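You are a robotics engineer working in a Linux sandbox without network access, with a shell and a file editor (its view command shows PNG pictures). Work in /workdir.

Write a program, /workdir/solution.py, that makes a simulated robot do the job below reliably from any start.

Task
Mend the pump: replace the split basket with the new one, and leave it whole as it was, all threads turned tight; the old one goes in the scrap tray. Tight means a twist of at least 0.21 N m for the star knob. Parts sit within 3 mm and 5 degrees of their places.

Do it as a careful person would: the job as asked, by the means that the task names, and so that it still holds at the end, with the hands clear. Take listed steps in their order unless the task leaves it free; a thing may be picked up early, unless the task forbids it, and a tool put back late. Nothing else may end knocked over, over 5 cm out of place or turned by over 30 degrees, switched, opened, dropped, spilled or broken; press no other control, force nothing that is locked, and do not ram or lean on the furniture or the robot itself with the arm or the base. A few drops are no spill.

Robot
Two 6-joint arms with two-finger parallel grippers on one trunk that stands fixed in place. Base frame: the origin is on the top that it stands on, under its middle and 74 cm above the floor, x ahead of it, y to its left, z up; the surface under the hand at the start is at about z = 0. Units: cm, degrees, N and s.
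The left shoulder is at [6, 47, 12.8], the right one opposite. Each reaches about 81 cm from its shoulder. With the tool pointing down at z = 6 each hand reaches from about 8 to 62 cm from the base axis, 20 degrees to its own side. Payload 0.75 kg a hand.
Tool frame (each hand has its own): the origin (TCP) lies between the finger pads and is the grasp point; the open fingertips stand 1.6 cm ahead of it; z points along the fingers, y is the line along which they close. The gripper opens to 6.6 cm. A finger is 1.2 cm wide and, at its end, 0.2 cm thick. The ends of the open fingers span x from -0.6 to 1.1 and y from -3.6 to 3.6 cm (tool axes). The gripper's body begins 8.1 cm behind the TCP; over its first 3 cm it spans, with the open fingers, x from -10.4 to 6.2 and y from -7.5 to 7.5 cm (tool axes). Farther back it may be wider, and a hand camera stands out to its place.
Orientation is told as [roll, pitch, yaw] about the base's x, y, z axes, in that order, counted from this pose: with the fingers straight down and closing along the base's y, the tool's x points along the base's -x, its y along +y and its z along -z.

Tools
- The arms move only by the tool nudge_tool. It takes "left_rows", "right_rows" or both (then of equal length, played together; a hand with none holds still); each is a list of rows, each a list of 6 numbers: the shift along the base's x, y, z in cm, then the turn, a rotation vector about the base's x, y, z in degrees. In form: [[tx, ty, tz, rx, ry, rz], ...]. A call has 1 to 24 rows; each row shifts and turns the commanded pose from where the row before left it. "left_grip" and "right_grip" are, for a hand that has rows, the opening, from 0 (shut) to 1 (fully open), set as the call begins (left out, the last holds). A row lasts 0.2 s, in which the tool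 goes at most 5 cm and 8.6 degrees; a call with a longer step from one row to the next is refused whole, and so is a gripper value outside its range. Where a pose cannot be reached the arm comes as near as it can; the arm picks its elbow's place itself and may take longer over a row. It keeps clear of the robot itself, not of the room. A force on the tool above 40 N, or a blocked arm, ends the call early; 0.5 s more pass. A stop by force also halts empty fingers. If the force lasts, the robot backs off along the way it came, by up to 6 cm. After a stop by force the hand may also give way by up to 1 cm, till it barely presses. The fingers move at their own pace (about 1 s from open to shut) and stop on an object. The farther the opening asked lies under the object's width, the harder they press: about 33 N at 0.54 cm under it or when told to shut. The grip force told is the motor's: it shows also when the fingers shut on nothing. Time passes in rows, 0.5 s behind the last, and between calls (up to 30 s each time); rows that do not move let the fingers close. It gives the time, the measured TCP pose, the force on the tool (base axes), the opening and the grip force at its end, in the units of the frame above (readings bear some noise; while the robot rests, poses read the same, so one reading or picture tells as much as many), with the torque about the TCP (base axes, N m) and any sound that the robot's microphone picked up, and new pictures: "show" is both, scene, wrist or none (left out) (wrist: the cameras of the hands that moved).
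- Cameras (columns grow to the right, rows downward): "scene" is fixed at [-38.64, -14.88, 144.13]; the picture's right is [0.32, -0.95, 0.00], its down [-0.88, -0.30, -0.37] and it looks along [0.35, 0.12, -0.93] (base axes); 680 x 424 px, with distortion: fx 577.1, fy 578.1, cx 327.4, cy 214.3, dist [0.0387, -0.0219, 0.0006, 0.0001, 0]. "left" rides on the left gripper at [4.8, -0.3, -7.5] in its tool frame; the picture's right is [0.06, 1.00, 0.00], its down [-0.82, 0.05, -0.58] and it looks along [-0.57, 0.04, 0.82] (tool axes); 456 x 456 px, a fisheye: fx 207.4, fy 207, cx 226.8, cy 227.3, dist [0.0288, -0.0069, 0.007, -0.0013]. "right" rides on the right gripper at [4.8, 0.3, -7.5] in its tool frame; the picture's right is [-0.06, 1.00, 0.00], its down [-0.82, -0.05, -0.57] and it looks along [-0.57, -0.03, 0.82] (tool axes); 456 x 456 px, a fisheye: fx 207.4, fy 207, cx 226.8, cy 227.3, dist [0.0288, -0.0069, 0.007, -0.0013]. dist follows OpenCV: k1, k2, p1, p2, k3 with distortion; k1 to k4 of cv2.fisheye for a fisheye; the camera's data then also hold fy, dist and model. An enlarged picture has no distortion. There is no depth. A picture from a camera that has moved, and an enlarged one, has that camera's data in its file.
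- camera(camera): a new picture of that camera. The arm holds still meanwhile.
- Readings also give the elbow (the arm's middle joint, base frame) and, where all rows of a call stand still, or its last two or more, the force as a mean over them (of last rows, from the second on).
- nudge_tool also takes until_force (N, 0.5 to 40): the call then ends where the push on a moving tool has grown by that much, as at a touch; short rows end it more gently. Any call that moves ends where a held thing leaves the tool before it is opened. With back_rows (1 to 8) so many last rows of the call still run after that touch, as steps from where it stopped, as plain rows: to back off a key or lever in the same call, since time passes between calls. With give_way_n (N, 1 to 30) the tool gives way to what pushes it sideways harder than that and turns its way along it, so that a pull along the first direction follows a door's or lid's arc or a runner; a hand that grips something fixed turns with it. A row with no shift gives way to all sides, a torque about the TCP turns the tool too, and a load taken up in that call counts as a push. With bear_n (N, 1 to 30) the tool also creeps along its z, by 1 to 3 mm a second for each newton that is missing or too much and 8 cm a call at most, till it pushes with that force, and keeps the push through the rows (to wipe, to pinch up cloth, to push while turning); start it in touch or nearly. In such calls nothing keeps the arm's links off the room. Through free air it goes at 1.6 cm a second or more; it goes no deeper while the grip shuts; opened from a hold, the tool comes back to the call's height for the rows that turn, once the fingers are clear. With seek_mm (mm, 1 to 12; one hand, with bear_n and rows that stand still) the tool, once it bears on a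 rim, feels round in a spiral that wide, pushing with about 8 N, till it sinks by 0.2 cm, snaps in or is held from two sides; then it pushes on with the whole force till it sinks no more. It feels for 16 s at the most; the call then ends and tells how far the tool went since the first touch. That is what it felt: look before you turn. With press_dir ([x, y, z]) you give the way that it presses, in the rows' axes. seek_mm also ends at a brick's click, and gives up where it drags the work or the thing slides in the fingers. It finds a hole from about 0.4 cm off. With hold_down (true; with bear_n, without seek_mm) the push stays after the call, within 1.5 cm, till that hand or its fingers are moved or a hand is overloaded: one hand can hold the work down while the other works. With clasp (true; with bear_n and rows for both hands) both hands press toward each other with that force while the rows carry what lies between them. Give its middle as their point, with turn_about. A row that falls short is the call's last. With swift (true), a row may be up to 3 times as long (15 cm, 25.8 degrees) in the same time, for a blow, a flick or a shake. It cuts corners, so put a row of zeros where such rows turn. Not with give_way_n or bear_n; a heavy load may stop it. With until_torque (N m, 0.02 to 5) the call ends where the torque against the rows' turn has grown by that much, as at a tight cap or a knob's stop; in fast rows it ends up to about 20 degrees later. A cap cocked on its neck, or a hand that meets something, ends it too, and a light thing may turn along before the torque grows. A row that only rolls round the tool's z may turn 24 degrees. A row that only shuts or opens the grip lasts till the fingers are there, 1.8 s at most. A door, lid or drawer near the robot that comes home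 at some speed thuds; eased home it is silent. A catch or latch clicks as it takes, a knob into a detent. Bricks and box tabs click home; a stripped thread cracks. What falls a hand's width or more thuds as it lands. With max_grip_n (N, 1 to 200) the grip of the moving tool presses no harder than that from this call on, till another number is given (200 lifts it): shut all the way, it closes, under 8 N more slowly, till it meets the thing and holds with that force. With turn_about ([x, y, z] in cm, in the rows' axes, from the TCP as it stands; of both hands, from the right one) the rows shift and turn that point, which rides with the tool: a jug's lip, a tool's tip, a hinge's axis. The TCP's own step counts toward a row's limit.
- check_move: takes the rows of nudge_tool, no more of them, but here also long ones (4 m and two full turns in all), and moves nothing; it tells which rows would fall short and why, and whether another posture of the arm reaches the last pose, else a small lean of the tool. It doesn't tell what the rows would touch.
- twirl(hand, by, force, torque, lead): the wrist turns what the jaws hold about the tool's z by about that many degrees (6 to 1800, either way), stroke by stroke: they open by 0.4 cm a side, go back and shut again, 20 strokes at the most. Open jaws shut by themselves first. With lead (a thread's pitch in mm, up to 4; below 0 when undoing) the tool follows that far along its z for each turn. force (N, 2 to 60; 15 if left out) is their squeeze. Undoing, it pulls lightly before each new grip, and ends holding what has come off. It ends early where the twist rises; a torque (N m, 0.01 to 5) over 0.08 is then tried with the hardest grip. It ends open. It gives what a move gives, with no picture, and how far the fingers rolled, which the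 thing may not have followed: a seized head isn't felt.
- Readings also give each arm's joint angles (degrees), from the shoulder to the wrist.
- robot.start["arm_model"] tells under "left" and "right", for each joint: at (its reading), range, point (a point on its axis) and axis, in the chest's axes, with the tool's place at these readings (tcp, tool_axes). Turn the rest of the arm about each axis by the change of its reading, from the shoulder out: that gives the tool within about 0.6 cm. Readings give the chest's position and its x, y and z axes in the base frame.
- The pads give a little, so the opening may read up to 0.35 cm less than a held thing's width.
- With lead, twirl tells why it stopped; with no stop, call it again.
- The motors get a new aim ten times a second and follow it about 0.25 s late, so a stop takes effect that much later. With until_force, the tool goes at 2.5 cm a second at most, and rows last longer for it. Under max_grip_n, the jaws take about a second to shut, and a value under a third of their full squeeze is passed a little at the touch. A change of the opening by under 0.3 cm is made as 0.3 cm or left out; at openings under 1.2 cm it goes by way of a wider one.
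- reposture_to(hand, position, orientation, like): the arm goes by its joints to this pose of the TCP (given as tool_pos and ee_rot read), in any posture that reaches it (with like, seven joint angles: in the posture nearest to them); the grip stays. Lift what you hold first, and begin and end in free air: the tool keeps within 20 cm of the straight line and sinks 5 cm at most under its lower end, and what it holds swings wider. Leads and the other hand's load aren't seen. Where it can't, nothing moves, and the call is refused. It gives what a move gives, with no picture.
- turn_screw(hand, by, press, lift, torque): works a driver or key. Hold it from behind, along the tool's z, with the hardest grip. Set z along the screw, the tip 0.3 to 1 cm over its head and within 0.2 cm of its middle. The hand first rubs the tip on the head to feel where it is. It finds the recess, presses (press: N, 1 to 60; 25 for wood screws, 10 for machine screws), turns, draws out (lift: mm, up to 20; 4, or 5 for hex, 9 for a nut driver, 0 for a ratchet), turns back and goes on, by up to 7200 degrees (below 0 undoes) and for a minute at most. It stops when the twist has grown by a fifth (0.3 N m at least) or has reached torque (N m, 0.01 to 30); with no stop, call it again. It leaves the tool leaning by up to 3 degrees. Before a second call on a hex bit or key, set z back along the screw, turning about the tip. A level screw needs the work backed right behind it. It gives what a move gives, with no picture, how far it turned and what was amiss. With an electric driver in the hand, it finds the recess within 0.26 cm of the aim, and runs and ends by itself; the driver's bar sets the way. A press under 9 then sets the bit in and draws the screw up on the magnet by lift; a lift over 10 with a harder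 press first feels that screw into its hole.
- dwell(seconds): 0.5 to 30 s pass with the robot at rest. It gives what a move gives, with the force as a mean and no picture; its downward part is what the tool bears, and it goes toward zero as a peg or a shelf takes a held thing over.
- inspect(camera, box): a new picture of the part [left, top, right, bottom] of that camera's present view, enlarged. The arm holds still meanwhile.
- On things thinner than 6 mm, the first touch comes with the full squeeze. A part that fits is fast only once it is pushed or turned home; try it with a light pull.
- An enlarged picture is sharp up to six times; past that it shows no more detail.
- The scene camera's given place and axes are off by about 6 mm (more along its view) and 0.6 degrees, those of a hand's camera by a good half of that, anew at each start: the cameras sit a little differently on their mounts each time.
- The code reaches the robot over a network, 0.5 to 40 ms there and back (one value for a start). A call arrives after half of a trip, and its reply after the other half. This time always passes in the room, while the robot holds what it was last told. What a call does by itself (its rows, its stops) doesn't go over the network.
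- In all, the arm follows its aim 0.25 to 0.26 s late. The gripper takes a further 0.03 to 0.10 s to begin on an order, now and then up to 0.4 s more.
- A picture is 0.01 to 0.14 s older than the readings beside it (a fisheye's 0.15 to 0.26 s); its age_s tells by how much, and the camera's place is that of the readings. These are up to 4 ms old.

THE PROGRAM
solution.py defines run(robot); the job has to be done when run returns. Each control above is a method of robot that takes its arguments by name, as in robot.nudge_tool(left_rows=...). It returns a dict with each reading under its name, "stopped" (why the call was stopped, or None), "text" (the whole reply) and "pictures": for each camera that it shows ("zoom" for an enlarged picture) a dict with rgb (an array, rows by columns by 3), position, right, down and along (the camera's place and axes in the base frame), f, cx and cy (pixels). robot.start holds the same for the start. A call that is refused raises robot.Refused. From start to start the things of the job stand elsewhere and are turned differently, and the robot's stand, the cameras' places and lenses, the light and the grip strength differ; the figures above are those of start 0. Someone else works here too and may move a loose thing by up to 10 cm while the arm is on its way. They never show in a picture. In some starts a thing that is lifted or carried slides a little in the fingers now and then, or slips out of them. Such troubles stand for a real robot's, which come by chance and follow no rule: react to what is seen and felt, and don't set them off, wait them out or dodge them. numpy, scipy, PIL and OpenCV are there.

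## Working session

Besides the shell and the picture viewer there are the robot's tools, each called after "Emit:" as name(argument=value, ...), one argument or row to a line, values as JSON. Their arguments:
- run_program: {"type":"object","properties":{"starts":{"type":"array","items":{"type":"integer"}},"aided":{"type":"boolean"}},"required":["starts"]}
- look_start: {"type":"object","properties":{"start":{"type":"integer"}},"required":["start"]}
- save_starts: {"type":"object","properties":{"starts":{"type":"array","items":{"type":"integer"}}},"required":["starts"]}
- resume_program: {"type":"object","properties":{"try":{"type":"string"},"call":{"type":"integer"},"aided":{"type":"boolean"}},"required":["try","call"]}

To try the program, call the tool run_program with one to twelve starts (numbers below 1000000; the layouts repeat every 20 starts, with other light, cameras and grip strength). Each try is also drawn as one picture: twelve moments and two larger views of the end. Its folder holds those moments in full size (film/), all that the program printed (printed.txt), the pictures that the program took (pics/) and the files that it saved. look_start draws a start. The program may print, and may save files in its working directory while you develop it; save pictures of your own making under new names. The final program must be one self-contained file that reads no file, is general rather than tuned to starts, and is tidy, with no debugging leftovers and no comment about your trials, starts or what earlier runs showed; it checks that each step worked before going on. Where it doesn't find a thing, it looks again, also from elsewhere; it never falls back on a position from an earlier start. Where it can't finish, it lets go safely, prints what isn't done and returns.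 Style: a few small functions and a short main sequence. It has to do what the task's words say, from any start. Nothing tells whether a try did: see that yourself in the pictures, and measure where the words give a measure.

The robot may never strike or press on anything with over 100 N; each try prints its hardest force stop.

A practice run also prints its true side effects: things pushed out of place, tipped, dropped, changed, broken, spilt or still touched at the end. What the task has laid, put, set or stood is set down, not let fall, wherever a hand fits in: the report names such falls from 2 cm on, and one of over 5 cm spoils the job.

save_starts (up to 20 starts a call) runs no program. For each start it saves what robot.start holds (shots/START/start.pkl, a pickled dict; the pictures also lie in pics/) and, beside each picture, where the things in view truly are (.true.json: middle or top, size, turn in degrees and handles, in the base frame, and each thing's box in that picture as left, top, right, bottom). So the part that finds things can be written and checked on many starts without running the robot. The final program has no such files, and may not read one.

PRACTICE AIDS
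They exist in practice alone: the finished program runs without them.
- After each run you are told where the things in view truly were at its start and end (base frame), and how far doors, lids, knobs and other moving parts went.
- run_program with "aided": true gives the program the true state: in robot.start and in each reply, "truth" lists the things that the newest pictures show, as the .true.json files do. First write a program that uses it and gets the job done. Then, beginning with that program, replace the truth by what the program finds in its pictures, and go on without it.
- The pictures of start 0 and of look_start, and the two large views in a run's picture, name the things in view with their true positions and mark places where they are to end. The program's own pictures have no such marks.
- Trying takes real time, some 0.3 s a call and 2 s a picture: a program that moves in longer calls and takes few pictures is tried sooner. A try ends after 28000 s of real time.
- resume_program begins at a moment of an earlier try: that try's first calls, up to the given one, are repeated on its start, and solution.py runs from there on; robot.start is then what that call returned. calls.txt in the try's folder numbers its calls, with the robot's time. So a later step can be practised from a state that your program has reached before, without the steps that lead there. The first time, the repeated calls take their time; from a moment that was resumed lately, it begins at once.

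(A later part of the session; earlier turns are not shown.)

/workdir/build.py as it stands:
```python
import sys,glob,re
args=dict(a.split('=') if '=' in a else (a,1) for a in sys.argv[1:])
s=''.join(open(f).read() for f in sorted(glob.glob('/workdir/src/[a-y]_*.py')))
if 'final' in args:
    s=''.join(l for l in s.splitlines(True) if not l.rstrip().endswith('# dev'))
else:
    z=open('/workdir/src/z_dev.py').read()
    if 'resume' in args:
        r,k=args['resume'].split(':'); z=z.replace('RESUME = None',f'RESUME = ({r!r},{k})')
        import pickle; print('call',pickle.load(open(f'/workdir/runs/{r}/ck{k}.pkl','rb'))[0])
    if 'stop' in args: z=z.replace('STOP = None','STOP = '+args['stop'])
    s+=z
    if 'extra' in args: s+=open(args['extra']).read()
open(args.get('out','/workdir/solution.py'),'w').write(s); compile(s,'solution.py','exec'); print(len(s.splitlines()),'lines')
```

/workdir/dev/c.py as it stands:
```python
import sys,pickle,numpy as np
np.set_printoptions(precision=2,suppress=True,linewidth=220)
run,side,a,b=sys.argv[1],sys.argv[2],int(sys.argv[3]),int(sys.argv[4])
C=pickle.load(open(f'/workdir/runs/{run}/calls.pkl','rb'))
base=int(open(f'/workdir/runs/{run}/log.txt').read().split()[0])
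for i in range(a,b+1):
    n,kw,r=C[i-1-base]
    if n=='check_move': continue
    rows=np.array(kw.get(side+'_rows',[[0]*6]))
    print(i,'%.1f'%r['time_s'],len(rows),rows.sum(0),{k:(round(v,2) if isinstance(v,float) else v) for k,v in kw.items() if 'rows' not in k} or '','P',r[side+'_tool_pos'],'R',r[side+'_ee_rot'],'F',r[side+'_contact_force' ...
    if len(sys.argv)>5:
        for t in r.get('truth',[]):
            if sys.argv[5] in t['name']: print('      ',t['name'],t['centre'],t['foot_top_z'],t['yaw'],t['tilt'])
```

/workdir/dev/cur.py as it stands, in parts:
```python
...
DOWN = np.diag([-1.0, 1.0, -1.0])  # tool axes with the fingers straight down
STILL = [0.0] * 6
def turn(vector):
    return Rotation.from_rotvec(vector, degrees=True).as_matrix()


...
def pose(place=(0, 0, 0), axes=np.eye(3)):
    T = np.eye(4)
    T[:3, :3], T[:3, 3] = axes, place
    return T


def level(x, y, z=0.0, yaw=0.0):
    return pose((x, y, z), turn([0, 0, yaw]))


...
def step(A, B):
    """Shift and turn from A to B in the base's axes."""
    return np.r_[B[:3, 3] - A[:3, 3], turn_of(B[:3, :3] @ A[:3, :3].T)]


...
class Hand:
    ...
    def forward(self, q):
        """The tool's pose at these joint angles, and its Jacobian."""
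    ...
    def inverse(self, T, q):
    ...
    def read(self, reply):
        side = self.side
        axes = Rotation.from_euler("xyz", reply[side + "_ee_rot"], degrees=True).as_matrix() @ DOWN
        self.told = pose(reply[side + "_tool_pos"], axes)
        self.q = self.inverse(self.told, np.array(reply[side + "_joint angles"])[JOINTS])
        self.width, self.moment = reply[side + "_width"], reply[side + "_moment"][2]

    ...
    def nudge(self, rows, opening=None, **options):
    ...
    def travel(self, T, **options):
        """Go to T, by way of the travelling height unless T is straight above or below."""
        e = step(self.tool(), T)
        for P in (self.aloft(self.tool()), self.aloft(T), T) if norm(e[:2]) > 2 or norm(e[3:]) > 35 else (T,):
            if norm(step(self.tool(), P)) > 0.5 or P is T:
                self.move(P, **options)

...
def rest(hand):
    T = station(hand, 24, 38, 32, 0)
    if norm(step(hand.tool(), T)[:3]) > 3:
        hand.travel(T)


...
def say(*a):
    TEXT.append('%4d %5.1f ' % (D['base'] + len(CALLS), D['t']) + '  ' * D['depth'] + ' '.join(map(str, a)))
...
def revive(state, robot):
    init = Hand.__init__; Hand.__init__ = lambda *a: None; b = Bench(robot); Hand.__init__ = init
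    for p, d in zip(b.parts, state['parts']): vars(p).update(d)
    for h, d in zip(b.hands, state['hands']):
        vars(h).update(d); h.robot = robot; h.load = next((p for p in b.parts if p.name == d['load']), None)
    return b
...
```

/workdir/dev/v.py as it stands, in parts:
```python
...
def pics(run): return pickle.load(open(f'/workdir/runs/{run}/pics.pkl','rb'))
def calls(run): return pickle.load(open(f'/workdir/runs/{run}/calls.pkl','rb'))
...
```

```bash
cd /workdir; python3 dev/c.py 023_start8 left 380 399 "new b" | cut -c1-200; python3 dev/c.py 023_start8 left 412 417 "new b" | cut -c1-200; grep -n "" runs/023_start8/log.txt | sed -n 445,462p | cut -c1-200;  sed -n 188,196p runs/023_start5/log.txt | cut -c1-200; python3 dev/c.py 023_start5 right 225 231
```

```text
380 456.9 1 [0. 0. 0. 0. 0. 0.] {'show': 'wrist'} P [21.41, -5.54, 15.4] R [-1.8, -17.7, -73.3] F [0.0, 1.5, -0.6] M [-0.1, -0.11, -0.09] w 1.61 
       new basket [21.1, -6.0, 12.1] [7.9, 16.2] -15.0 1
381 457.8 1 [-0.11 -0.04  0.1   0.29  0.14 -0.09]  P [21.24, -5.4, 15.48] R [-2.1, -17.0, -73.2] F [-2.9, 10.6, -3.3] M [-0.07, -0.1, -0.07] w 1.61 
       new basket [21.0, -5.8, 12.1] [7.9, 16.3] -15.0 2
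382 458.5 1 [ 0.13 -0.24  0.05 -0.5  -0.52 -0.09]  P [21.32, -5.61, 15.55] R [-2.0, -17.3, -73.2] F [-3.0, 10.2, -1.8] M [0.07, 0.06, -0.1] w 1.61 
       new basket [21.0, -6.1, 12.2] [8.0, 16.4] -15.0 2
383 459.3 1 [-0.1   0.33 -0.05 -0.26 -0.22 -0.1 ]  P [21.41, -5.72, 15.22] R [-1.9, -17.9, -73.3] F [3.9, -11.0, 3.9] M [0.0, 0.05, -0.11] w 1.61 
       new basket [21.1, -6.3, 11.9] [7.9, 15.9] -15.0 0
384 460.0 1 [-0.09  0.12 -1.29  1.3   0.35 -0.02]  P [21.32, -5.55, 14.92] R [-1.7, -17.7, -73.3] F [1.3, -5.2, 8.2] M [-0.02, -0.03, -0.1] w 1.64 
       new basket [21.1, -6.2, 11.6] [7.2, 16.1] -15.0 4
385 460.7 1 [ 0.28  0.13 -0.59  0.38  0.34  0.03]  P [21.3, -5.51, 14.87] R [-1.7, -17.9, -73.3] F [-0.6, -1.4, 9.4] M [-0.17, -0.12, 0.02] w 1.61 
       new basket [21.1, -6.2, 11.6] [7.1, 16.1] -15.0 5
386 461.5 1 [ 0.04 -0.13  1.73 -1.46 -0.44 -0.02]  P [21.24, -5.36, 14.87] R [-1.7, -17.2, -73.3] F [-1.8, 6.5, -3.2] M [-0.11, 0.01, -0.06] w 1.61 
       new basket [21.1, -6.0, 11.6] [7.1, 16.0] -15.0 4
387 462.8 4 [ 0.03 -0.19  8.85  0.87  0.38  0.1 ]  P [21.22, -5.72, 24.33] R [-2.0, -17.0, -73.8] F [-4.3, 13.8, -6.1] M [-0.05, 0.01, -0.09] w 1.61 
       new basket [21.0, -6.4, 21.0] [16.6, 25.5] -15.0 4
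389 463.7 1 [ 0.11  0.52  0.6  -0.54 -0.66  0.29]  P [21.41, -5.57, 23.93] R [-1.5, -16.6, -73.8] F [5.2, -16.9, 5.7] M [0.13, 0.05, -0.06] w 1.61 
       new basket [21.2, -6.3, 20.6] [16.2, 25.0] -15.0 4
390 464.4 1 [0. 0. 0. 0. 0. 0.] {'show': 'wrist'} P [21.41, -5.56, 23.93] R [-1.5, -16.6, -73.8] F [5.3, -16.2, 5.5] M [0.12, 0.06, -0.06] w 1.61 
       new basket [21.2, -6.3, 20.6] [16.2, 25.0] -15.0 4
391 465.6 2 [-0.15 -0.12 -4.13  4.24  2.08  0.08]  P [21.23, -5.37, 21.34] R [-2.1, -13.7, -73.6] F [0.0, -1.7, 1.8] M [0.14, -0.02, -0.08] w 1.61 
       new basket [21.0, -5.9, 18.0] [13.9, 22.1] -15.0 1
392 466.3 1 [ 0.23 -0.28  0.    0.12 -0.4   0.12]  P [21.33, -5.42, 20.74] R [-2.1, -13.1, -73.2] F [-4.0, 13.7, -5.7] M [-0.11, 0.03, -0.09] w 1.61 
       new basket [21.1, -5.9, 17.4] [13.4, 21.4] -15.0 0
393 467.4 1 [-0.35 -0.2   0.05  0.14 -0.12 -0.96]  P [21.45, -5.67, 20.8] R [-1.6, -12.9, -73.3] F [-3.8, 11.2, -5.4] M [-0.07, -0.05, 0.06] w 1.61 
       new basket [21.2, -6.2, 17.4] [13.4, 21.5] -15.0 0
394 468.1 1 [-0.06  0.5   0.43 -0.59  0.52 -0.08]  P [21.16, -5.59, 20.18] R [-2.4, -12.3, -73.5] F [4.4, -17.0, 3.7] M [0.12, 0.03, 0.11] w 1.61 
       new basket [20.9, -6.1, 16.8] [12.8, 20.9] -15.0 1
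395 468.8 1 [ 0.32 -0.13  1.18 -1.37 -1.15  0.09]  P [21.34, -5.6, 20.92] R [-1.8, -13.0, -73.7] F [0.0, -2.3, -4.3] M [-0.12, 0.09, 0.05] w 1.61 
       new basket [21.1, -6.1, 17.6] [13.5, 21.6] -15.0 0
396 469.6 1 [0. 0. 0. 0. 0. 0.] {'show': 'wrist'} P [21.35, -5.6, 20.96] R [-1.8, -13.1, -73.7] F [-0.1, -2.8, -4.7] M [-0.07, 0.05, 0.07] w 1.61 
       new basket [21.1, -6.1, 17.6] [13.6, 21.6] -15.0 0
397 470.7 2 [-0.24  0.28 -6.    1.89  1.12  0.1 ]  P [21.17, -5.27, 15.58] R [-2.3, -11.7, -73.5] F [3.2, -14.8, 1.6] M [0.13, -0.01, 0.09] w 1.61 
       new basket [20.9, -5.7, 12.2] [8.1, 16.3] -15.0 1
398 471.4 1 [-0.03 -0.66  0.04 -0.29 -0.7  -0.33]  P [21.47, -5.54, 16.05] R [-1.8, -12.7, -73.6] F [-2.8, 9.3, -3.9] M [-0.11, 0.05, 0.06] w 1.61 
       new basket [21.2, -6.0, 12.7] [8.6, 16.7] -15.0 0
399 472.2 1 [-0.27 -0.1  -0.52  0.58  0.78  0.26]  P [21.19, -5.71, 16.21] R [-2.0, -12.9, -73.6] F [-0.1, 4.4, 0.1] M [0.13, -0.06, -0.12] w 1.61 
       new basket [20.9, -6.2, 12.8] [8.8, 16.9] -15.0 0
412 482.2 1 [0. 0. 0. 0. 0. 0.] {'show': 'wrist'} P [21.36, -5.56, 15.43] R [-2.1, -12.0, -73.5] F [2.0, -9.2, 2.2] M [0.09, 0.15, 0.1] w 1.61 
       new basket [21.1, -6.0, 12.1] [8.0, 16.2] -15.0 1
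413 483.2 1 [-0.45  0.11  0.2  -1.31 -0.35 -0.28]  P [21.35, -5.49, 14.94] R [-2.1, -12.5, -73.6] F [4.5, -14.8, 2.1] M [0.12, 0.07, 0.06] w 1.61 
       new basket [21.1, -5.9, 11.6] [7.6, 15.6] -15.0 0
414 483.9 1 [-0.07 -0.07 -0.39 -0.39 -0.03  0.37]  P [21.37, -5.46, 14.63] R [-2.0, -12.9, -73.6] F [5.4, -14.8, 1.2] M [0.12, 0.08, -0.09] w 1.61 
       new basket [21.1, -5.9, 11.3] [7.3, 15.3] -15.0 0
415 484.6 1 [-0.17 -0.14 -1.24  0.76  0.64  0.18]  P [21.16, -5.51, 14.21] R [-2.3, -13.0, -73.1] F [1.8, -3.0, -0.1] M [-0.12, -0.06, -0.09] w 1.61 
       new basket [20.9, -6.0, 10.8] [6.8, 14.9] -15.0 0
416 485.4 1 [ 0.52  0.07 -0.43  0.34 -0.38 -0.37]  P [21.17, -5.57, 14.2] R [-2.2, -13.2, -73.5] F [-0.2, -1.1, 2.3] M [0.17, 0.06, 0.11] w 1.61 
       new basket [20.9, -6.1, 10.8] [6.8, 14.9] -15.0 0
417 486.1 1 [ 0.06 -0.2   1.83 -1.65 -0.5  -0.02]  P [21.24, -5.6, 14.57] R [-2.2, -13.3, -73.5] F [-1.2, 2.0, -4.9] M [-0.09, 0.03, 0.08] w 1.61 
       new basket [21.0, -6.1, 11.2] [7.2, 15.3] -15.0 0
445: 468 534.8       handy -> (20.03 -5.30 11.80 y1 t0.0) 
446: 471 540.1       see_pump -> True q0.94 pic51 tool (-0.20 0.08 21.68 y-0 t0.2)
447: 471 540.1       measure right lid -> (19.77 -5.22 16.38 y1 t0.1) 0.91 pic51 d [-0.01  0.   -0.   -0.01 -0.11 -0.05]
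448: 471 540.1       see_load -> True off [ 0.04  0.01 -0.05  0.16  0.06 -0.03]
449: 471 540.1          TRUE strainer lid [20.8, -5.9, 19.0] foot 16.4 yaw -90.0 tilt 0
450: 478 545.7       settle ->  e [-0.   -0.04 -0.03 -0.37 -0.17  0.08]
451: 479 546.4       see_pump -> True q0.84 pic52 tool (0.01 -0.05 19.42 y0 t0.3)
452: 479 546.4       measure right lid -> (20.02 -5.38 14.13 y1 t0.4) 0.93 pic52 d [ 0.    0.    0.    0.07 -0.14 -0.06]
453: 479 546.4       see_load -> True off [ 0.05  0.01 -0.05  0.1  -0.09  0.04]
454: 479 546.4          TRUE strainer lid [21.0, -6.1, 16.7] foot 14.1 yaw -90.0 tilt 0
455: 479 546.4       settle ->  e [-0.04 -0.04 -0.02 -0.31 -0.31  0.04]
456: 482 548.9       shift -> -0.28 
457: 482 548.9       sink -> 2.08 e [ 0.03  0.03  1.8  -0.07  0.28  0.1 ] F [-2.5, -4.5, -1.3]
458: 482 548.9          TRUE strainer lid [21.0, -6.0, 16.2] foot 13.4 yaw -90.0 tilt 1
459: 482 548.9       FAILED lower_into_seat the lid does not go into its seat
460: 482 548.9     FAILED install the lid does not go into its seat
461: 483 549.8   install right
462: 483 549.8     lower_into_seat right
 223 267.3       close_on ->  w 2.81 (0.06 -6.91 17.02 y-63 t0.1)
 223 267.3          TRUE star knob [26.0, -12.8, 15.3] foot 13.5 yaw 87.0 tilt 0
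 224 269.4       roll ->  by 180 q6 -58 M -0.10
 225 270.1       shift -> 0.03 
 226 270.8       shift -> -0.02 
 228 274.7       roll ->  by -180 q6 121 M 0.13
 230 276.1       FAILED settle the right hand is held up
 230 276.1       FAILED unscrew the right hand is held up
 230 276.1     FAILED take the right hand is held up
225 270.1 1 [ 0.1   0.18  1.72  1.5  -0.89  0.05]  P [25.51, -12.45, 17.31] R [0.8, -3.0, 116.7] F [-3.7, -2.3, -22.1] M [0.75, -0.08, -0.08] w 2.81 
226 270.8 1 [-0.14 -0.24 -1.71 -1.52  0.9  -0.05]  P [25.51, -12.44, 17.29] R [0.6, -3.0, 116.9] F [3.5, 11.4, 5.1] M [-0.32, 0.34, -0.14] w 2.81 
227 272.6 1 [0. 0. 0. 0. 0. 0.] {'right_grip': 0.7} P [25.49, -12.48, 17.3] R [0.7, -3.0, 116.9] F [-0.9, -3.0, -1.6] M [0.1, -0.02, -0.01] w 4.62 
228 274.7 8 [   0.      0.      0.     -3.09    8.79 -179.76]  P [25.68, -12.86, 17.21] R [-0.8, 2.1, -62.2] F [1.8, 5.2, 1.7] M [-0.13, 0.01, 0.13] w 4.62 
229 275.4 1 [-0.19  0.63  1.63  2.41 -1.   -0.57]  P [25.66, -12.57, 17.94] R [0.2, 3.3, -63.6] F [0.5, -0.1, -3.9] M [-0.1, -0.02, 0.11] w 4.62 
230 276.1 1 [ 0.05 -0.12 -0.55 -1.49  0.22  1.04]  P [25.67, -12.66, 18.31] R [0.2, 2.6, -63.3] F [-4.2, -8.3, -2.8] M [0.1, 0.03, -0.13] w 4.62 
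231 276.8 1 [0. 0. 0. 0. 0. 0.] {'right_grip': 0.76} P [25.69, -12.55, 18.34] R [0.3, 2.7, -63.2] F [-1.4, -2.6, -1.1] M [-0.1, 0.0, -0.05] w 5.0 
```

```bash
cd /workdir; cat > dev/play.py <<'E'
exec(open('/workdir/dev/v.py').read())
import glob
def series(run,side):
    C=calls(run); b=revive(pics(run)[3]['state'],None) if 'state' in pics(run)[3] else None
    h=b.hands[side=='right']; out=[]; cmd=None
    for i,(n,kw,r) in enumerate(C):
        if n!='nudge_tool': continue
        h.read(r); rows=kw.get(side+'_rows')
        if cmd is None: cmd=h.told.copy(); rows=None
        for row in rows or []:
            cmd=pose(cmd[:3,3]+row[:3],turn(row[3:])@cmd[:3,:3])
        if r['stopped'] and rows: cmd=h.told.copy()
        if not rows: continue
        c=h.inverse(cmd,h.q); J=h.forward(h.q)[1]
        tau=J[:3].T@np.array(r[side+'_contact_force'])*np.degrees(1)/100+J[3:].T@np.array(r[side+'_moment'])
        out.append(np.r_[i+1,h.q,c-h.q,-tau,r[side+'_grasp_force'],bool(r['stopped'])])
    return np.array(out)
E
python3 - <<'E'
exec(open('/workdir/dev/play.py').read())
S=series('023_start8','left'); dq=np.r_[np.zeros((1,6)),np.diff(S[:,1:7],axis=0)]
for s,d in zip(S,dq):
    if 365<s[0]<418: print(int(s[0]),'dq',d,'lag',s[7:13],'tau',s[13:19])
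E
```

```text
366 dq [-0.03 -0.04 -0.15  0.01  0.19 -0.02] lag [-0.1  -0.68 -1.38  0.07  0.78 -0.28] tau [ 0.19 -1.57 -1.54  0.18 -0.22  0.09]
368 dq [ 21.97  38.24 -50.98  -1.41  14.85   4.71] lag [ 0.04  0.57 -2.93  0.04  1.55 -0.41] tau [-0.09 -1.96 -3.88  0.04 -2.89 -0.08]
369 dq [-0.1   0.32 -2.32  0.05  1.33 -0.72] lag [-0.38 -0.81 -1.88  0.05  0.95 -0.33] tau [-0.22 -2.39 -2.6  -0.04 -1.37 -0.12]
370 dq [-0.02  0.03 -0.1   0.01  0.06 -0.02] lag [-0.36 -0.85 -1.79  0.04  0.89 -0.31] tau [-0.31 -2.1  -2.5  -0.08 -1.43 -0.12]
371 dq [ 0.01 -2.18 12.52 -0.07 -9.37  0.65] lag [-0.49 -1.57 -0.83  0.06  0.55  0.11] tau [-0.16  0.25  3.56  0.02  3.08  0.15]
372 dq [-0.   -0.28 -1.53 -0.12  0.3   0.13] lag [-0.53 -1.27 -1.47  0.27  0.86 -0.08] tau [-0.95 -0.87  0.59 -0.24  0.92  0.11]
373 dq [0.03 0.04 0.66 0.44 0.09 0.13] lag [-0.6  -0.45 -0.35  0.12  0.67 -0.72] tau [ 0.43  1.24  1.21  0.07  0.55 -0.09]
374 dq [-0.07  0.03 -0.07 -0.32 -0.15 -0.19] lag [-0.6  -0.25 -1.1  -0.1   0.57 -0.86] tau [-0.43 -0.34 -1.87 -0.24 -1.63 -0.11]
375 dq [-0.04  0.04  0.02 -0.09 -0.15 -0.02] lag [-0.56 -0.29 -1.11 -0.01  0.72 -0.83] tau [-0.38 -0.43 -2.08 -0.22 -1.81 -0.1 ]
376 dq [  0.19  -0.    10.86   0.07 -10.26  -0.27] lag [-0.23 -0.53 -0.59  0.45  0.79 -0.85] tau [-0.07  1.6   2.58 -0.03  1.35 -0.08]
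377 dq [-0.12  0.03 -1.27  0.49  0.95 -0.36] lag [-0.48 -0.43 -1.24  0.11  0.45 -0.52] tau [-0.23 -1.2  -3.    0.02 -1.92 -0.02]
378 dq [-0.02 -0.03  0.69 -0.56 -0.97 -0.03] lag [-0.45 -0.4  -0.53  0.01  0.55  0.04] tau [0.05 1.19 1.51 0.   0.68 0.04]
379 dq [-0.04 -0.02  0.06  0.17 -0.05  0.37] lag [-0.03 -0.29 -1.43  0.38  1.22  0.04] tau [ 0.37 -0.08 -0.4   0.24 -0.24  0.1 ]
380 dq [-0.   -0.02  0.03  0.   -0.01 -0.  ] lag [-0.03 -0.27 -1.47  0.37  1.23  0.04] tau [ 0.14 -0.16 -0.4   0.17 -0.18  0.11]
381 dq [ 0.03  0.08 -0.42  0.26  1.04  0.07] lag [ 0.05 -0.12 -1.68  0.15  0.92  0.03] tau [ 0.03 -1.41 -3.44  0.17 -2.2   0.09]
382 dq [ 0.02  0.27 -0.52 -0.11 -0.05  0.06] lag [ 0.09 -0.25 -1.36 -0.08  0.41 -0.06] tau [-0.11 -0.78 -2.99  0.01 -2.22  0.08]
383 dq [-0.04 -0.08  0.88 -0.04 -1.4  -0.16] lag [ 0.16 -1.17 -0.45 -0.14  0.7  -0.  ] tau [0.25 1.85 3.91 0.02 2.44 0.09]
384 dq [ 0.13 -0.22  0.88 -0.25 -0.47  0.2 ] lag [ 0.11 -0.1  -0.54  0.06  0.87 -0.15] tau [-0.21  4.4   4.15 -0.07  1.54  0.1 ]
385 dq [ 0.01 -0.23  0.51  0.   -0.48 -0.01] lag [-0.34  0.51 -0.61  0.41  1.01 -0.62] tau [-0.51  5.31  3.84 -0.17  0.99  0.01]
386 dq [ 0.02  0.14 -0.37 -0.02  0.93  0.05] lag [-0.36 -0.75 -1.42  0.44  0.86 -0.67] tau [-0.01 -1.5  -2.53  0.02 -1.37  0.05]
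387 dq [ -0.04   2.89 -23.01   0.31  20.33   0.13] lag [-0.32  0.32 -2.23  0.02  1.3   0.17] tau [-0.25 -1.64 -3.77 -0.05 -3.07  0.08]
389 dq [-0.06 -0.15  0.94 -0.49 -0.4  -0.05] lag [-0.35 -1.3  -1.25  0.01  0.84  0.24] tau [ 0.07  1.02  3.99 -0.02  3.57  0.05]
390 dq [-0.   -0.03  0.05  0.   -0.02 -0.  ] lag [-0.35 -1.27 -1.3   0.    0.86  0.25] tau [0.23 0.99 3.85 0.02 3.44 0.05]
391 dq [-0.07  0.81  3.19  0.53 -1.09  0.04] lag [-0.34  0.26 -1.18  0.17  0.96  0.35] tau [-0.34  0.72  0.72 -0.06  0.27  0.09]
392 dq [-0.05  0.54  0.15 -0.08 -0.11  0.34] lag [-0.27  0.72 -3.04 -0.19  1.76  0.1 ] tau [-0.08 -1.89 -3.97 -0.01 -2.94  0.08]
393 dq [ 0.14  1.06 -1.95 -0.51  1.09  0.11] lag [ 0.01  0.12 -1.99  0.29  1.24 -0.55] tau [-0.21 -1.94 -3.46 -0.02 -2.46 -0.05]
394 dq [-0.04 -0.13  1.36  0.85 -0.61 -0.31] lag [-0.32 -1.44 -1.22  0.2   1.03 -0.58] tau [-0.16  0.61  3.77 -0.14  3.46 -0.11]
395 dq [ 0.03 -0.2  -1.01 -0.56  0.5  -0.12] lag [-0.37 -1.59 -1.68  0.08  0.68 -0.55] tau [-0.3  -2.45 -1.06 -0.21  0.33 -0.07]
396 dq [-0.01 -0.08  0.07  0.   -0.09 -0.01] lag [-0.36 -1.51 -1.75  0.07  0.77 -0.54] tau [-0.41 -2.74 -1.17 -0.2   0.36 -0.08]
397 dq [-0.09 -0.8  11.48  0.52 -9.27 -0.32] lag [-0.29 -1.66 -0.43  0.08  0.32 -0.45] tau [-0.48  0.33  3.45 -0.22  2.9  -0.08]
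398 dq [-0.05 -0.   -0.77 -0.47 -0.24 -0.05] lag [ 0.21 -0.47 -1.66 -0.07  0.89 -0.29] tau [ 0.03 -1.73 -3.15 -0.04 -1.97 -0.07]
399 dq [ 0.28  0.03 -0.33  0.14  0.09  0.25] lag [ 0.05  0.18 -1.58  0.27  1.14 -0.12] tau [ 0.5   0.09 -0.9   0.32 -0.93  0.13]
400 dq [  0.03   0.36 -16.41   0.06  16.24   0.55] lag [ 0.01  0.63 -2.98  0.19  1.86 -0.16] tau [-0.08 -2.38 -3.99  0.01 -2.99 -0.02]
402 dq [  0.05   6.2  -11.03  -0.02   6.14  -0.11] lag [-0.5   0.96 -3.62  0.17  1.92 -0.66] tau [-0.42 -2.33 -3.74 -0.05 -3.27 -0.11]
403 dq [-0.04  0.21 -0.38  0.11  0.17 -0.01] lag [-0.47  0.75 -3.25  0.06  1.75 -0.65] tau [-0.31 -2.76 -4.18 -0.06 -3.57 -0.12]
404 dq [ -0.17  -4.66  16.59  -0.14 -11.62  -0.44] lag [-0.57 -1.64 -1.    0.15  0.65 -0.52] tau [ 0.2   0.79  3.91 -0.07  3.6  -0.01]
405 dq [-0.08 -0.63 -0.26  0.22 -0.61 -0.01] lag [-0.58 -1.28 -2.47  0.1   1.36  0.03] tau [-0.87 -2.59 -1.31 -0.22  0.12  0.08]
406 dq [-0.11  0.01 -0.48 -0.07  0.86  0.32] lag [-0.48 -0.34 -2.01 -0.19  1.27 -0.08] tau [ 0.14 -1.86 -2.39  0.07 -1.41  0.08]
407 dq [ 0.02 -0.01  0.59 -0.   -0.57 -0.01] lag [-0.04 -0.21 -1.41 -0.25  1.28 -0.17] tau [ 0.2   1.41  2.05  0.02  1.29 -0.03]
408 dq [-0.01  0.01  0.08  0.   -0.09 -0.01] lag [-0.04 -0.23 -1.49 -0.25  1.37 -0.16] tau [ 0.37  1.34  2.11  0.03  1.4  -0.05]
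409 dq [ 0.15 -0.76 11.68 -0.48 -9.82 -0.25] lag [-0.1  -1.65 -0.82  0.27  0.72 -0.66] tau [ 0.15  0.47  3.58 -0.07  3.02 -0.1 ]
410 dq [-0.09 -0.13 -0.61  0.85 -0.34 -0.28] lag [-0.46 -1.42 -1.7   0.27  0.74 -0.55] tau [-0.17 -2.04 -1.38 -0.01 -0.23 -0.02]
411 dq [-0.01 -0.03  0.6  -0.41 -0.38  0.06] lag [-0.44 -0.7  -1.26  0.03  1.03 -0.57] tau [-0.11  0.78  2.32 -0.16  1.66 -0.1 ]
412 dq [-0.   -0.02  0.08  0.   -0.05 -0.01] lag [-0.43 -0.67 -1.34  0.03  1.08 -0.57] tau [-0.26  0.83  2.5  -0.29  1.8  -0.13]
413 dq [-0.02 -0.55  1.94  0.05 -1.88 -0.2 ] lag [-0.01 -1.84 -0.57  0.02  0.63 -0.33] tau [ 0.15  0.68  3.78 -0.07  2.97 -0.07]
414 dq [ 0.01 -0.34  1.23 -0.09 -1.28 -0.02] lag [ 0.09 -1.71 -0.64  0.08  0.56  0.13] tau [0.47 0.23 3.6  0.1  2.98 0.07]
415 dq [ 0.17 -0.06  0.93  0.17 -0.99  0.57] lag [ 0.02 -0.63 -1.01  0.24  0.88 -0.19] tau [0.4  0.03 0.83 0.19 0.79 0.1 ]
416 dq [ 0.01 -0.    0.05 -0.01 -0.23 -0.38] lag [-0.44 -0.19 -1.03 -0.02  0.88 -0.65] tau [-0.16  1.06  0.83 -0.13  0.12 -0.12]
417 dq [-0.07 -0.02 -0.66  0.01  0.58 -0.04] lag [-0.38 -1.19 -1.89 -0.02  1.12 -0.6 ] tau [-0.25 -2.57 -2.09 -0.13 -0.59 -0.09]
```

```bash
cd /workdir; python3 - <<'E'
exec(open('/workdir/dev/play.py').read())
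for run,side,a,b in (('023_start7','right',184,215),('023_start5','right',212,236)):
    S=series(run,side); dq=np.r_[np.zeros((1,6)),np.diff(S[:,1:7],axis=0)]; dl=np.r_[np.zeros((1,6)),np.diff(S[:,7:13],axis=0)]
    print(run,S[np.searchsorted(S[:,0],a+5),1:7])
    for s,d,l in zip(S,dq,dl):
        if a<s[0]<b: print(int(s[0]),'dc',(d+l)[[0,1,2,4]],'dq',d[[0,1,2,4]],'lag',s[7:13][[0,1,2,4]],'tau',s[13:19][[0,1,2,4]],'G' if s[19]>5 else '')
E
```

```text
023_start7 [75.78 17.37 77.01  3.84 85.28 76.76]
185 dc [ 17.04  34.37 -26.14  -8.49] dq [ 17.59  33.26 -23.1   -9.98] lag [-0.46  1.06 -2.92  1.26] tau [-0.12 -1.01 -2.95 -1.96] 
186 dc [-0.95 -1.97  7.23 -5.62] dq [-0.38 -0.04  5.29 -4.94] lag [-1.03 -0.86 -0.98  0.58] tau [0.18 0.04 3.03 2.49] 
187 dc [ 0. -0.  0. -0.] dq [-0.03 -0.24  0.48 -0.34] lag [-0.99 -0.62 -1.45  0.92] tau [-0.27  0.18  3.    2.31] 
188 dc [-0.1  -0.66  3.87 -3.75] dq [-0.1  -0.35  3.12 -2.91] lag [-0.99 -0.93 -0.7   0.08] tau [-0.22  0.02  3.02  2.41] 
189 dc [-0.   -0.13  4.69 -4.94] dq [-0.17 -0.75  5.5  -5.56] lag [-0.83 -0.32 -1.51  0.7 ] tau [-0.44 -0.49  2.59  2.24] 
190 dc [ 0.47  1.21 -2.01  0.94] dq [-0.02  0.01 -1.4   0.77] lag [-0.34  0.88 -2.12  0.86] tau [-0.33 -0.95 -2.81 -1.66] 
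191 dc [-0.  0. -0.  0.] dq [-0.01  0.04 -0.1   0.06] lag [-0.33  0.84 -2.02  0.8 ] tau [ 0.22 -0.81 -2.95 -1.84] 
192 dc [ -0.     1.23 -14.53  13.3 ] dq [  0.05   1.62 -15.23  13.87] lag [-0.38  0.45 -1.33  0.23] tau [-0.22 -1.04 -3.16 -2.18] 
194 dc [ 0.17 -2.17  9.37 -6.73] dq [-0.03 -0.64  8.18 -6.47] lag [-0.19 -1.08 -0.14 -0.03] tau [0.39 0.28 3.23 2.47] 
195 dc [-0. -0.  0. -0.] dq [ 0.02  0.01  0.1  -0.11] lag [-0.2  -1.09 -0.24  0.08] tau [0.44 0.31 3.21 2.44] 
196 dc [ 0.15 -0.53  3.56 -3.31] dq [ 0.03 -0.53  3.3  -2.9 ] lag [-0.08 -1.09  0.01 -0.33] tau [0.15 0.28 3.26 2.44] 
197 dc [ 0.12  1.12  4.26 -4.55] dq [ 0.31 -0.07  4.75 -5.11] lag [-0.26  0.1  -0.49  0.24] tau [0.03 0.65 1.52 0.82] 
198 dc [-0.47  0.35 -1.66  0.88] dq [ 0.05  0.27 -1.39  1.31] lag [-0.79  0.18 -0.76 -0.19] tau [-0.12 -0.55 -2.78 -1.87] 
199 dc [-0.25  0.04  1.68 -0.92] dq [-0.14 -0.03  1.65 -1.51] lag [-0.89  0.25 -0.73  0.4 ] tau [-0.31  2.42  3.19  1.24] 
200 dc [-0.1   0.11 -1.93  1.06] dq [-0.11  0.07 -1.35  1.38] lag [-0.88  0.28 -1.31  0.08] tau [-0.49 -0.79 -2.55 -1.53] 
201 dc [ 0.   -0.01  1.4  -0.8 ] dq [-0.04 -0.11  0.86 -0.91] lag [-0.84  0.38 -0.76  0.19] tau [-0.34  0.6   1.35  0.66] 
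202 dc [-0.  0. -0.  0.] dq [-0.08  0.03  0.04 -0.01] lag [-0.76  0.35 -0.81  0.2 ] tau [-0.05  1.3   1.76  0.52] G
203 dc [ 0.31 -0.68  1.   -1.3 ] dq [-0.17  0.17 -0.31  0.17] lag [-0.28 -0.5   0.51 -1.27] tau [-0.5  -0.23 -0.87 -0.81] G
204 dc [-0.   -1.11 -1.25  1.15] dq [-0.03  0.11 -0.18  0.2 ] lag [-0.26 -1.72 -0.56 -0.32] tau [-0.4  -5.   -2.63  0.85] G
205 dc [ 0.    0.93  1.96 -1.19] dq [ 0.    0.    0.02 -0.02] lag [-0.25 -0.8   1.38 -1.49] tau [-0.25  2.49  3.84  1.49] G
206 dc [ 0.  0. -0.  0.] dq [ 0.01 -0.05  0.58  0.08] lag [-0.26 -0.74  0.8  -1.57] tau [-0.39  1.05  1.56  0.58] 
207 dc [-0.31  0.68 -0.99  1.29] dq [-0.01  0.04  0.59 -0.37] lag [-0.57 -0.1  -0.77  0.09] tau [0.24 0.44 1.32 0.82] 
208 dc [ 0.68 -1.05 -2.27  0.6 ] dq [ 0.06 -0.79 -1.28  0.39] lag [ 0.05 -0.37 -1.76  0.3 ] tau [ 0.12 -2.15 -1.26  0.19] 
209 dc [ 0.24  0.94  0.06 -0.  ] dq [ 0.3   0.04 -0.08  0.08] lag [-0.01  0.53 -1.62  0.22] tau [ 0.22 -0.83 -2.3  -1.31] 
210 dc [-0.43  0.53  1.02 -0.26] dq [ 0.04  0.11  0.56 -0.29] lag [-0.48  0.94 -1.16  0.25] tau [ 0.11  1.17 -0.04 -0.55] 
211 dc [-0.09  0.46 -0.9   0.46] dq [-0.    0.67 -0.47  0.65] lag [-0.57  0.73 -1.58  0.06] tau [-0.36 -1.11 -3.05 -1.7 ] 
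212 dc [-0.  0. -0.  0.] dq [-0.    0.04 -0.14 -0.1 ] lag [-0.57  0.69 -1.45  0.16] tau [-0.54  0.55 -1.53 -1.51] G
213 dc [ 0.31 -0.69  1.02 -1.31] dq [-0.19  0.46 -0.76  0.83] lag [-0.07 -0.47  0.33 -1.98] tau [-0.17  1.02 -2.38 -2.  ] G
214 dc [-0.   -0.92 -0.95  0.91] dq [-0.02  0.2  -0.33  0.38] lag [-0.06 -1.58 -0.28 -1.45] tau [-0.21 -4.62 -5.88 -1.71] G
023_start5 [ 59.28   6.64  91.26   2.03  80.85 -58.26]
213 dc [ 0.64  0.18 -1.78  0.64] dq [ 0.49 -0.04 -1.13  0.68] lag [-0.04 -0.46 -0.69 -0.57] tau [-0.07 -1.   -2.45 -1.16] 
214 dc [-0.  0. -0.  0.] dq [ 0.08  0.02 -0.11  0.09] lag [-0.12 -0.48 -0.59 -0.65] tau [ 0.24  1.04 -1.08 -1.13] G
215 dc [ 0.2  -0.09  0.12 -0.14] dq [-0.11 -0.02 -0.05  0.19] lag [ 0.2  -0.56 -0.42 -0.98] tau [ 0.61  0.12 -0.67 -0.62] G
216 dc [ 0.   -1.13 -0.83  0.92] dq [-0.04  0.04 -0.09  0.14] lag [ 0.24 -1.72 -1.16 -0.21] tau [ 0.48 -6.87 -6.57 -0.62] G
217 dc [-0.    0.95  1.9  -1.16] dq [ 0.02 -0.15  0.24 -0.31] lag [ 0.21 -0.62  0.5  -1.06] tau [0.33 1.47 3.4  1.14] G
218 dc [-0. -0.  0. -0.] dq [-0.01 -0.06  0.14 -0.21] lag [ 0.22 -0.56  0.36 -0.84] tau [-0.03  0.43  1.52  0.81] 
219 dc [-0.21  0.09 -0.12  0.14] dq [ 0.13  0.    0.26 -0.09] lag [-0.11 -0.47 -0.02 -0.62] tau [ 0.36 -0.04 -0.7  -0.42] 
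220 dc [-0.76  0.29 -1.11  0.01] dq [-0.21  0.23 -0.68 -0.09] lag [-0.67 -0.41 -0.45 -0.52] tau [-0.39 -1.07 -3.01 -1.6 ] 
221 dc [-0.17  0.04  0.86  0.28] dq [-0.13  0.07 -0.05  0.3 ] lag [-0.7  -0.44  0.46 -0.54] tau [-0.34  1.14  1.48  0.53] 
222 dc [-0.02 -0.02  0.57 -0.43] dq [-0.13 -0.02  0.93 -0.4 ] lag [-0.59 -0.44  0.1  -0.56] tau [-0.25  1.28  2.19  0.81] 
223 dc [-0. -0.  0. -0.] dq [ 0.    0.01  0.28 -0.37] lag [-0.6  -0.45 -0.18 -0.19] tau [-0.73  0.71  2.17  1.04] G
224 dc [ 0.2  -0.09  0.12 -0.14] dq [ 0.11  0.06 -0.14 -0.32] lag [-0.5  -0.6   0.08 -0.01] tau [-0.7   0.26  0.14 -0.09] G
225 dc [-0.01 -1.14 -1.77  1.17] dq [ 0.01  0.31 -0.48  0.69] lag [-0.51 -2.05 -1.2   0.47] tau [-0.75 -7.91 -6.89 -0.16] G
226 dc [ 0.01  1.02  1.92 -1.17] dq [ 0.06 -0.08  0.15 -0.23] lag [-0.57 -0.96  0.56 -0.47] tau [-0.87  1.06  3.92  1.88] G
227 dc [ 0.  0. -0.  0.] dq [-0.03 -0.03  0.02  0.1 ] lag [-0.53 -0.93  0.54 -0.57] tau [ 0.28 -0.4  -1.13 -0.51] 
228 dc [-0.2   0.09 -0.12  0.14] dq [-0.17 -0.02  0.17  0.4 ] lag [-0.57 -0.81  0.25 -0.83] tau [-0.54  0.32  1.72  0.95] 
229 dc [ 0.53 -1.25 -1.4   0.02] dq [ 0.01 -0.76 -0.37 -0.41] lag [-0.05 -1.3  -0.77 -0.4 ] tau [ 0.08 -1.63 -1.22 -0.07] 
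230 dc [ 0.11  0.9  -0.18  0.71] dq [ 0.22  0.02 -0.77  1.12] lag [-0.16 -0.43 -0.19 -0.8 ] tau [ 0.32 -0.53 -2.97 -1.79] 
231 dc [ 0.  0. -0.  0.] dq [ 0.04  0.1  -0.19 -0.05] lag [-0.2  -0.53  0.   -0.76] tau [ 0.08 -0.36 -1.12 -0.68] 
232 dc [ -0.01  -1.16 -12.62  12.14] dq [ -0.11  -0.24 -12.5   12.17] lag [-0.09 -1.45 -0.12 -0.78] tau [ 0.21 -1.47 -1.43 -0.21] 
234 dc [-0.08 -0.24  8.33 -6.14] dq [ 0.1  -0.14  7.23 -6.02] lag [-0.28 -1.55  0.98 -0.9 ] tau [0.05 0.21 2.72 1.85] 
235 dc [0. 0. 0. 0.] dq [ 0.03 -0.02  0.23 -0.17] lag [-0.31 -1.53  0.75 -0.74] tau [0.25 0.38 3.08 1.99] 
```

```bash
cd /workdir; cat > dev/x2.py <<'E'
def _steps(bench):
    def test():
        hand=bench.hands[1]; rest(bench.hands[0])
        hand.travel(level(16,-4,24)@pose(axes=DOWN)); hand.nudge([STILL]*5)
        c=hand.q.copy(); q0=hand.q.copy(); out=[]
        def go(dc,n=1,still=2,tag=''):
            nonlocal c
            rows=[step(hand.forward(c+dc*k/n)[0],hand.forward(c+dc*(k+1)/n)[0]) for k in range(n)]
            r=hand.nudge(rows+[STILL]*still); c=c+dc
            out.append(np.r_[c-q0,hand.q-q0,r['right_contact_force'],r['right_moment']])
            say(tag,'c',(c-q0)[[0,1,2,4]],'q',(hand.q-q0)[[0,1,2,4]],'lag',(c-hand.q)[[0,1,2,4]],'F',r['right_contact_force'])
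        E=np.eye(6)
        for j in (1,2):
            for s in [1]*7+[-1]*14+[1]*7: go(E[j]*s*0.35,tag='j%d'%j)
        for j in (1,2):
            for s in (2,-2,2,-2,4,-4): go(E[j]*s,tag='fast%d'%j)
            for s in (2,-2,2,-2,4,-4): go(E[j]*s,n=6,tag='slow%d'%j)
        for s in (-8,8,-8,8): go(np.array([0,-.15,1,0,-.9,0])*s,n=2,tag='vert')
        for s in (-8,8,-8,8): go(np.array([0,-.15,1,0,-.9,0])*s,n=12,tag='vslow')
        for s in (2,-2,2,-2):
            go(E[2]*s,still=0,tag='wait0')
            for k in range(2): go(E[2]*0,still=0,tag='wait')
    yield 'test',test
E
python3 build.py extra=dev/x2.py
```

```text
1092 lines
```

Emit:
run_program(
  starts=[7],
  aided=true,
)

```text
start 7: the program ran to its end; ended at 140 s after 108 calls; force stops 0; side effects: none; picture: runs/024_start7/film.png
truly, at the start (base frame, cm): new basket middle [12.7, 26.2, 4.0], turned 132.0 degrees; strainer lid middle [16.0, 4.0, 14.4], turned -90.0 degrees; star knob middle [16.0, 10.8, 15.1], turned -90.0 degrees; star knob middle [16.0, -2.8, 15.1], turned -90.0 degrees; poolpump scrap top [28.9, -28.5, 0.4], turned -100.0 degrees; pool pump middle [26.4, 4.0, 7.3], turned -90.0 degrees; pool pump leaflet middle [39.7, 36.2, 13.3], turned -78.0 degrees; scrap tray middle [28.9, -28.5, 1.4], turned -100.0 degrees
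truly, at the end (base frame, cm): new basket middle [12.7, 26.2, 4.0], turned 132.0 degrees; strainer lid middle [16.0, 4.0, 14.4], turned -90.0 degrees; star knob middle [16.0, 10.8, 15.1], turned -90.0 degrees; star knob middle [16.0, -2.8, 15.1], turned -90.0 degrees; poolpump scrap top [28.9, -28.5, 0.4], turned -100.0 degrees; pool pump leaflet middle [39.7, 36.2, 13.3], turned -78.0 degrees; scrap tray middle [28.9, -28.5, 1.4], turned -100.0 degrees; pool pump middle [26.4, 4.0, 7.3], turned -90.0 degrees
The pump is mended.
t 140 cpu 0 calls 108 pics 0
```

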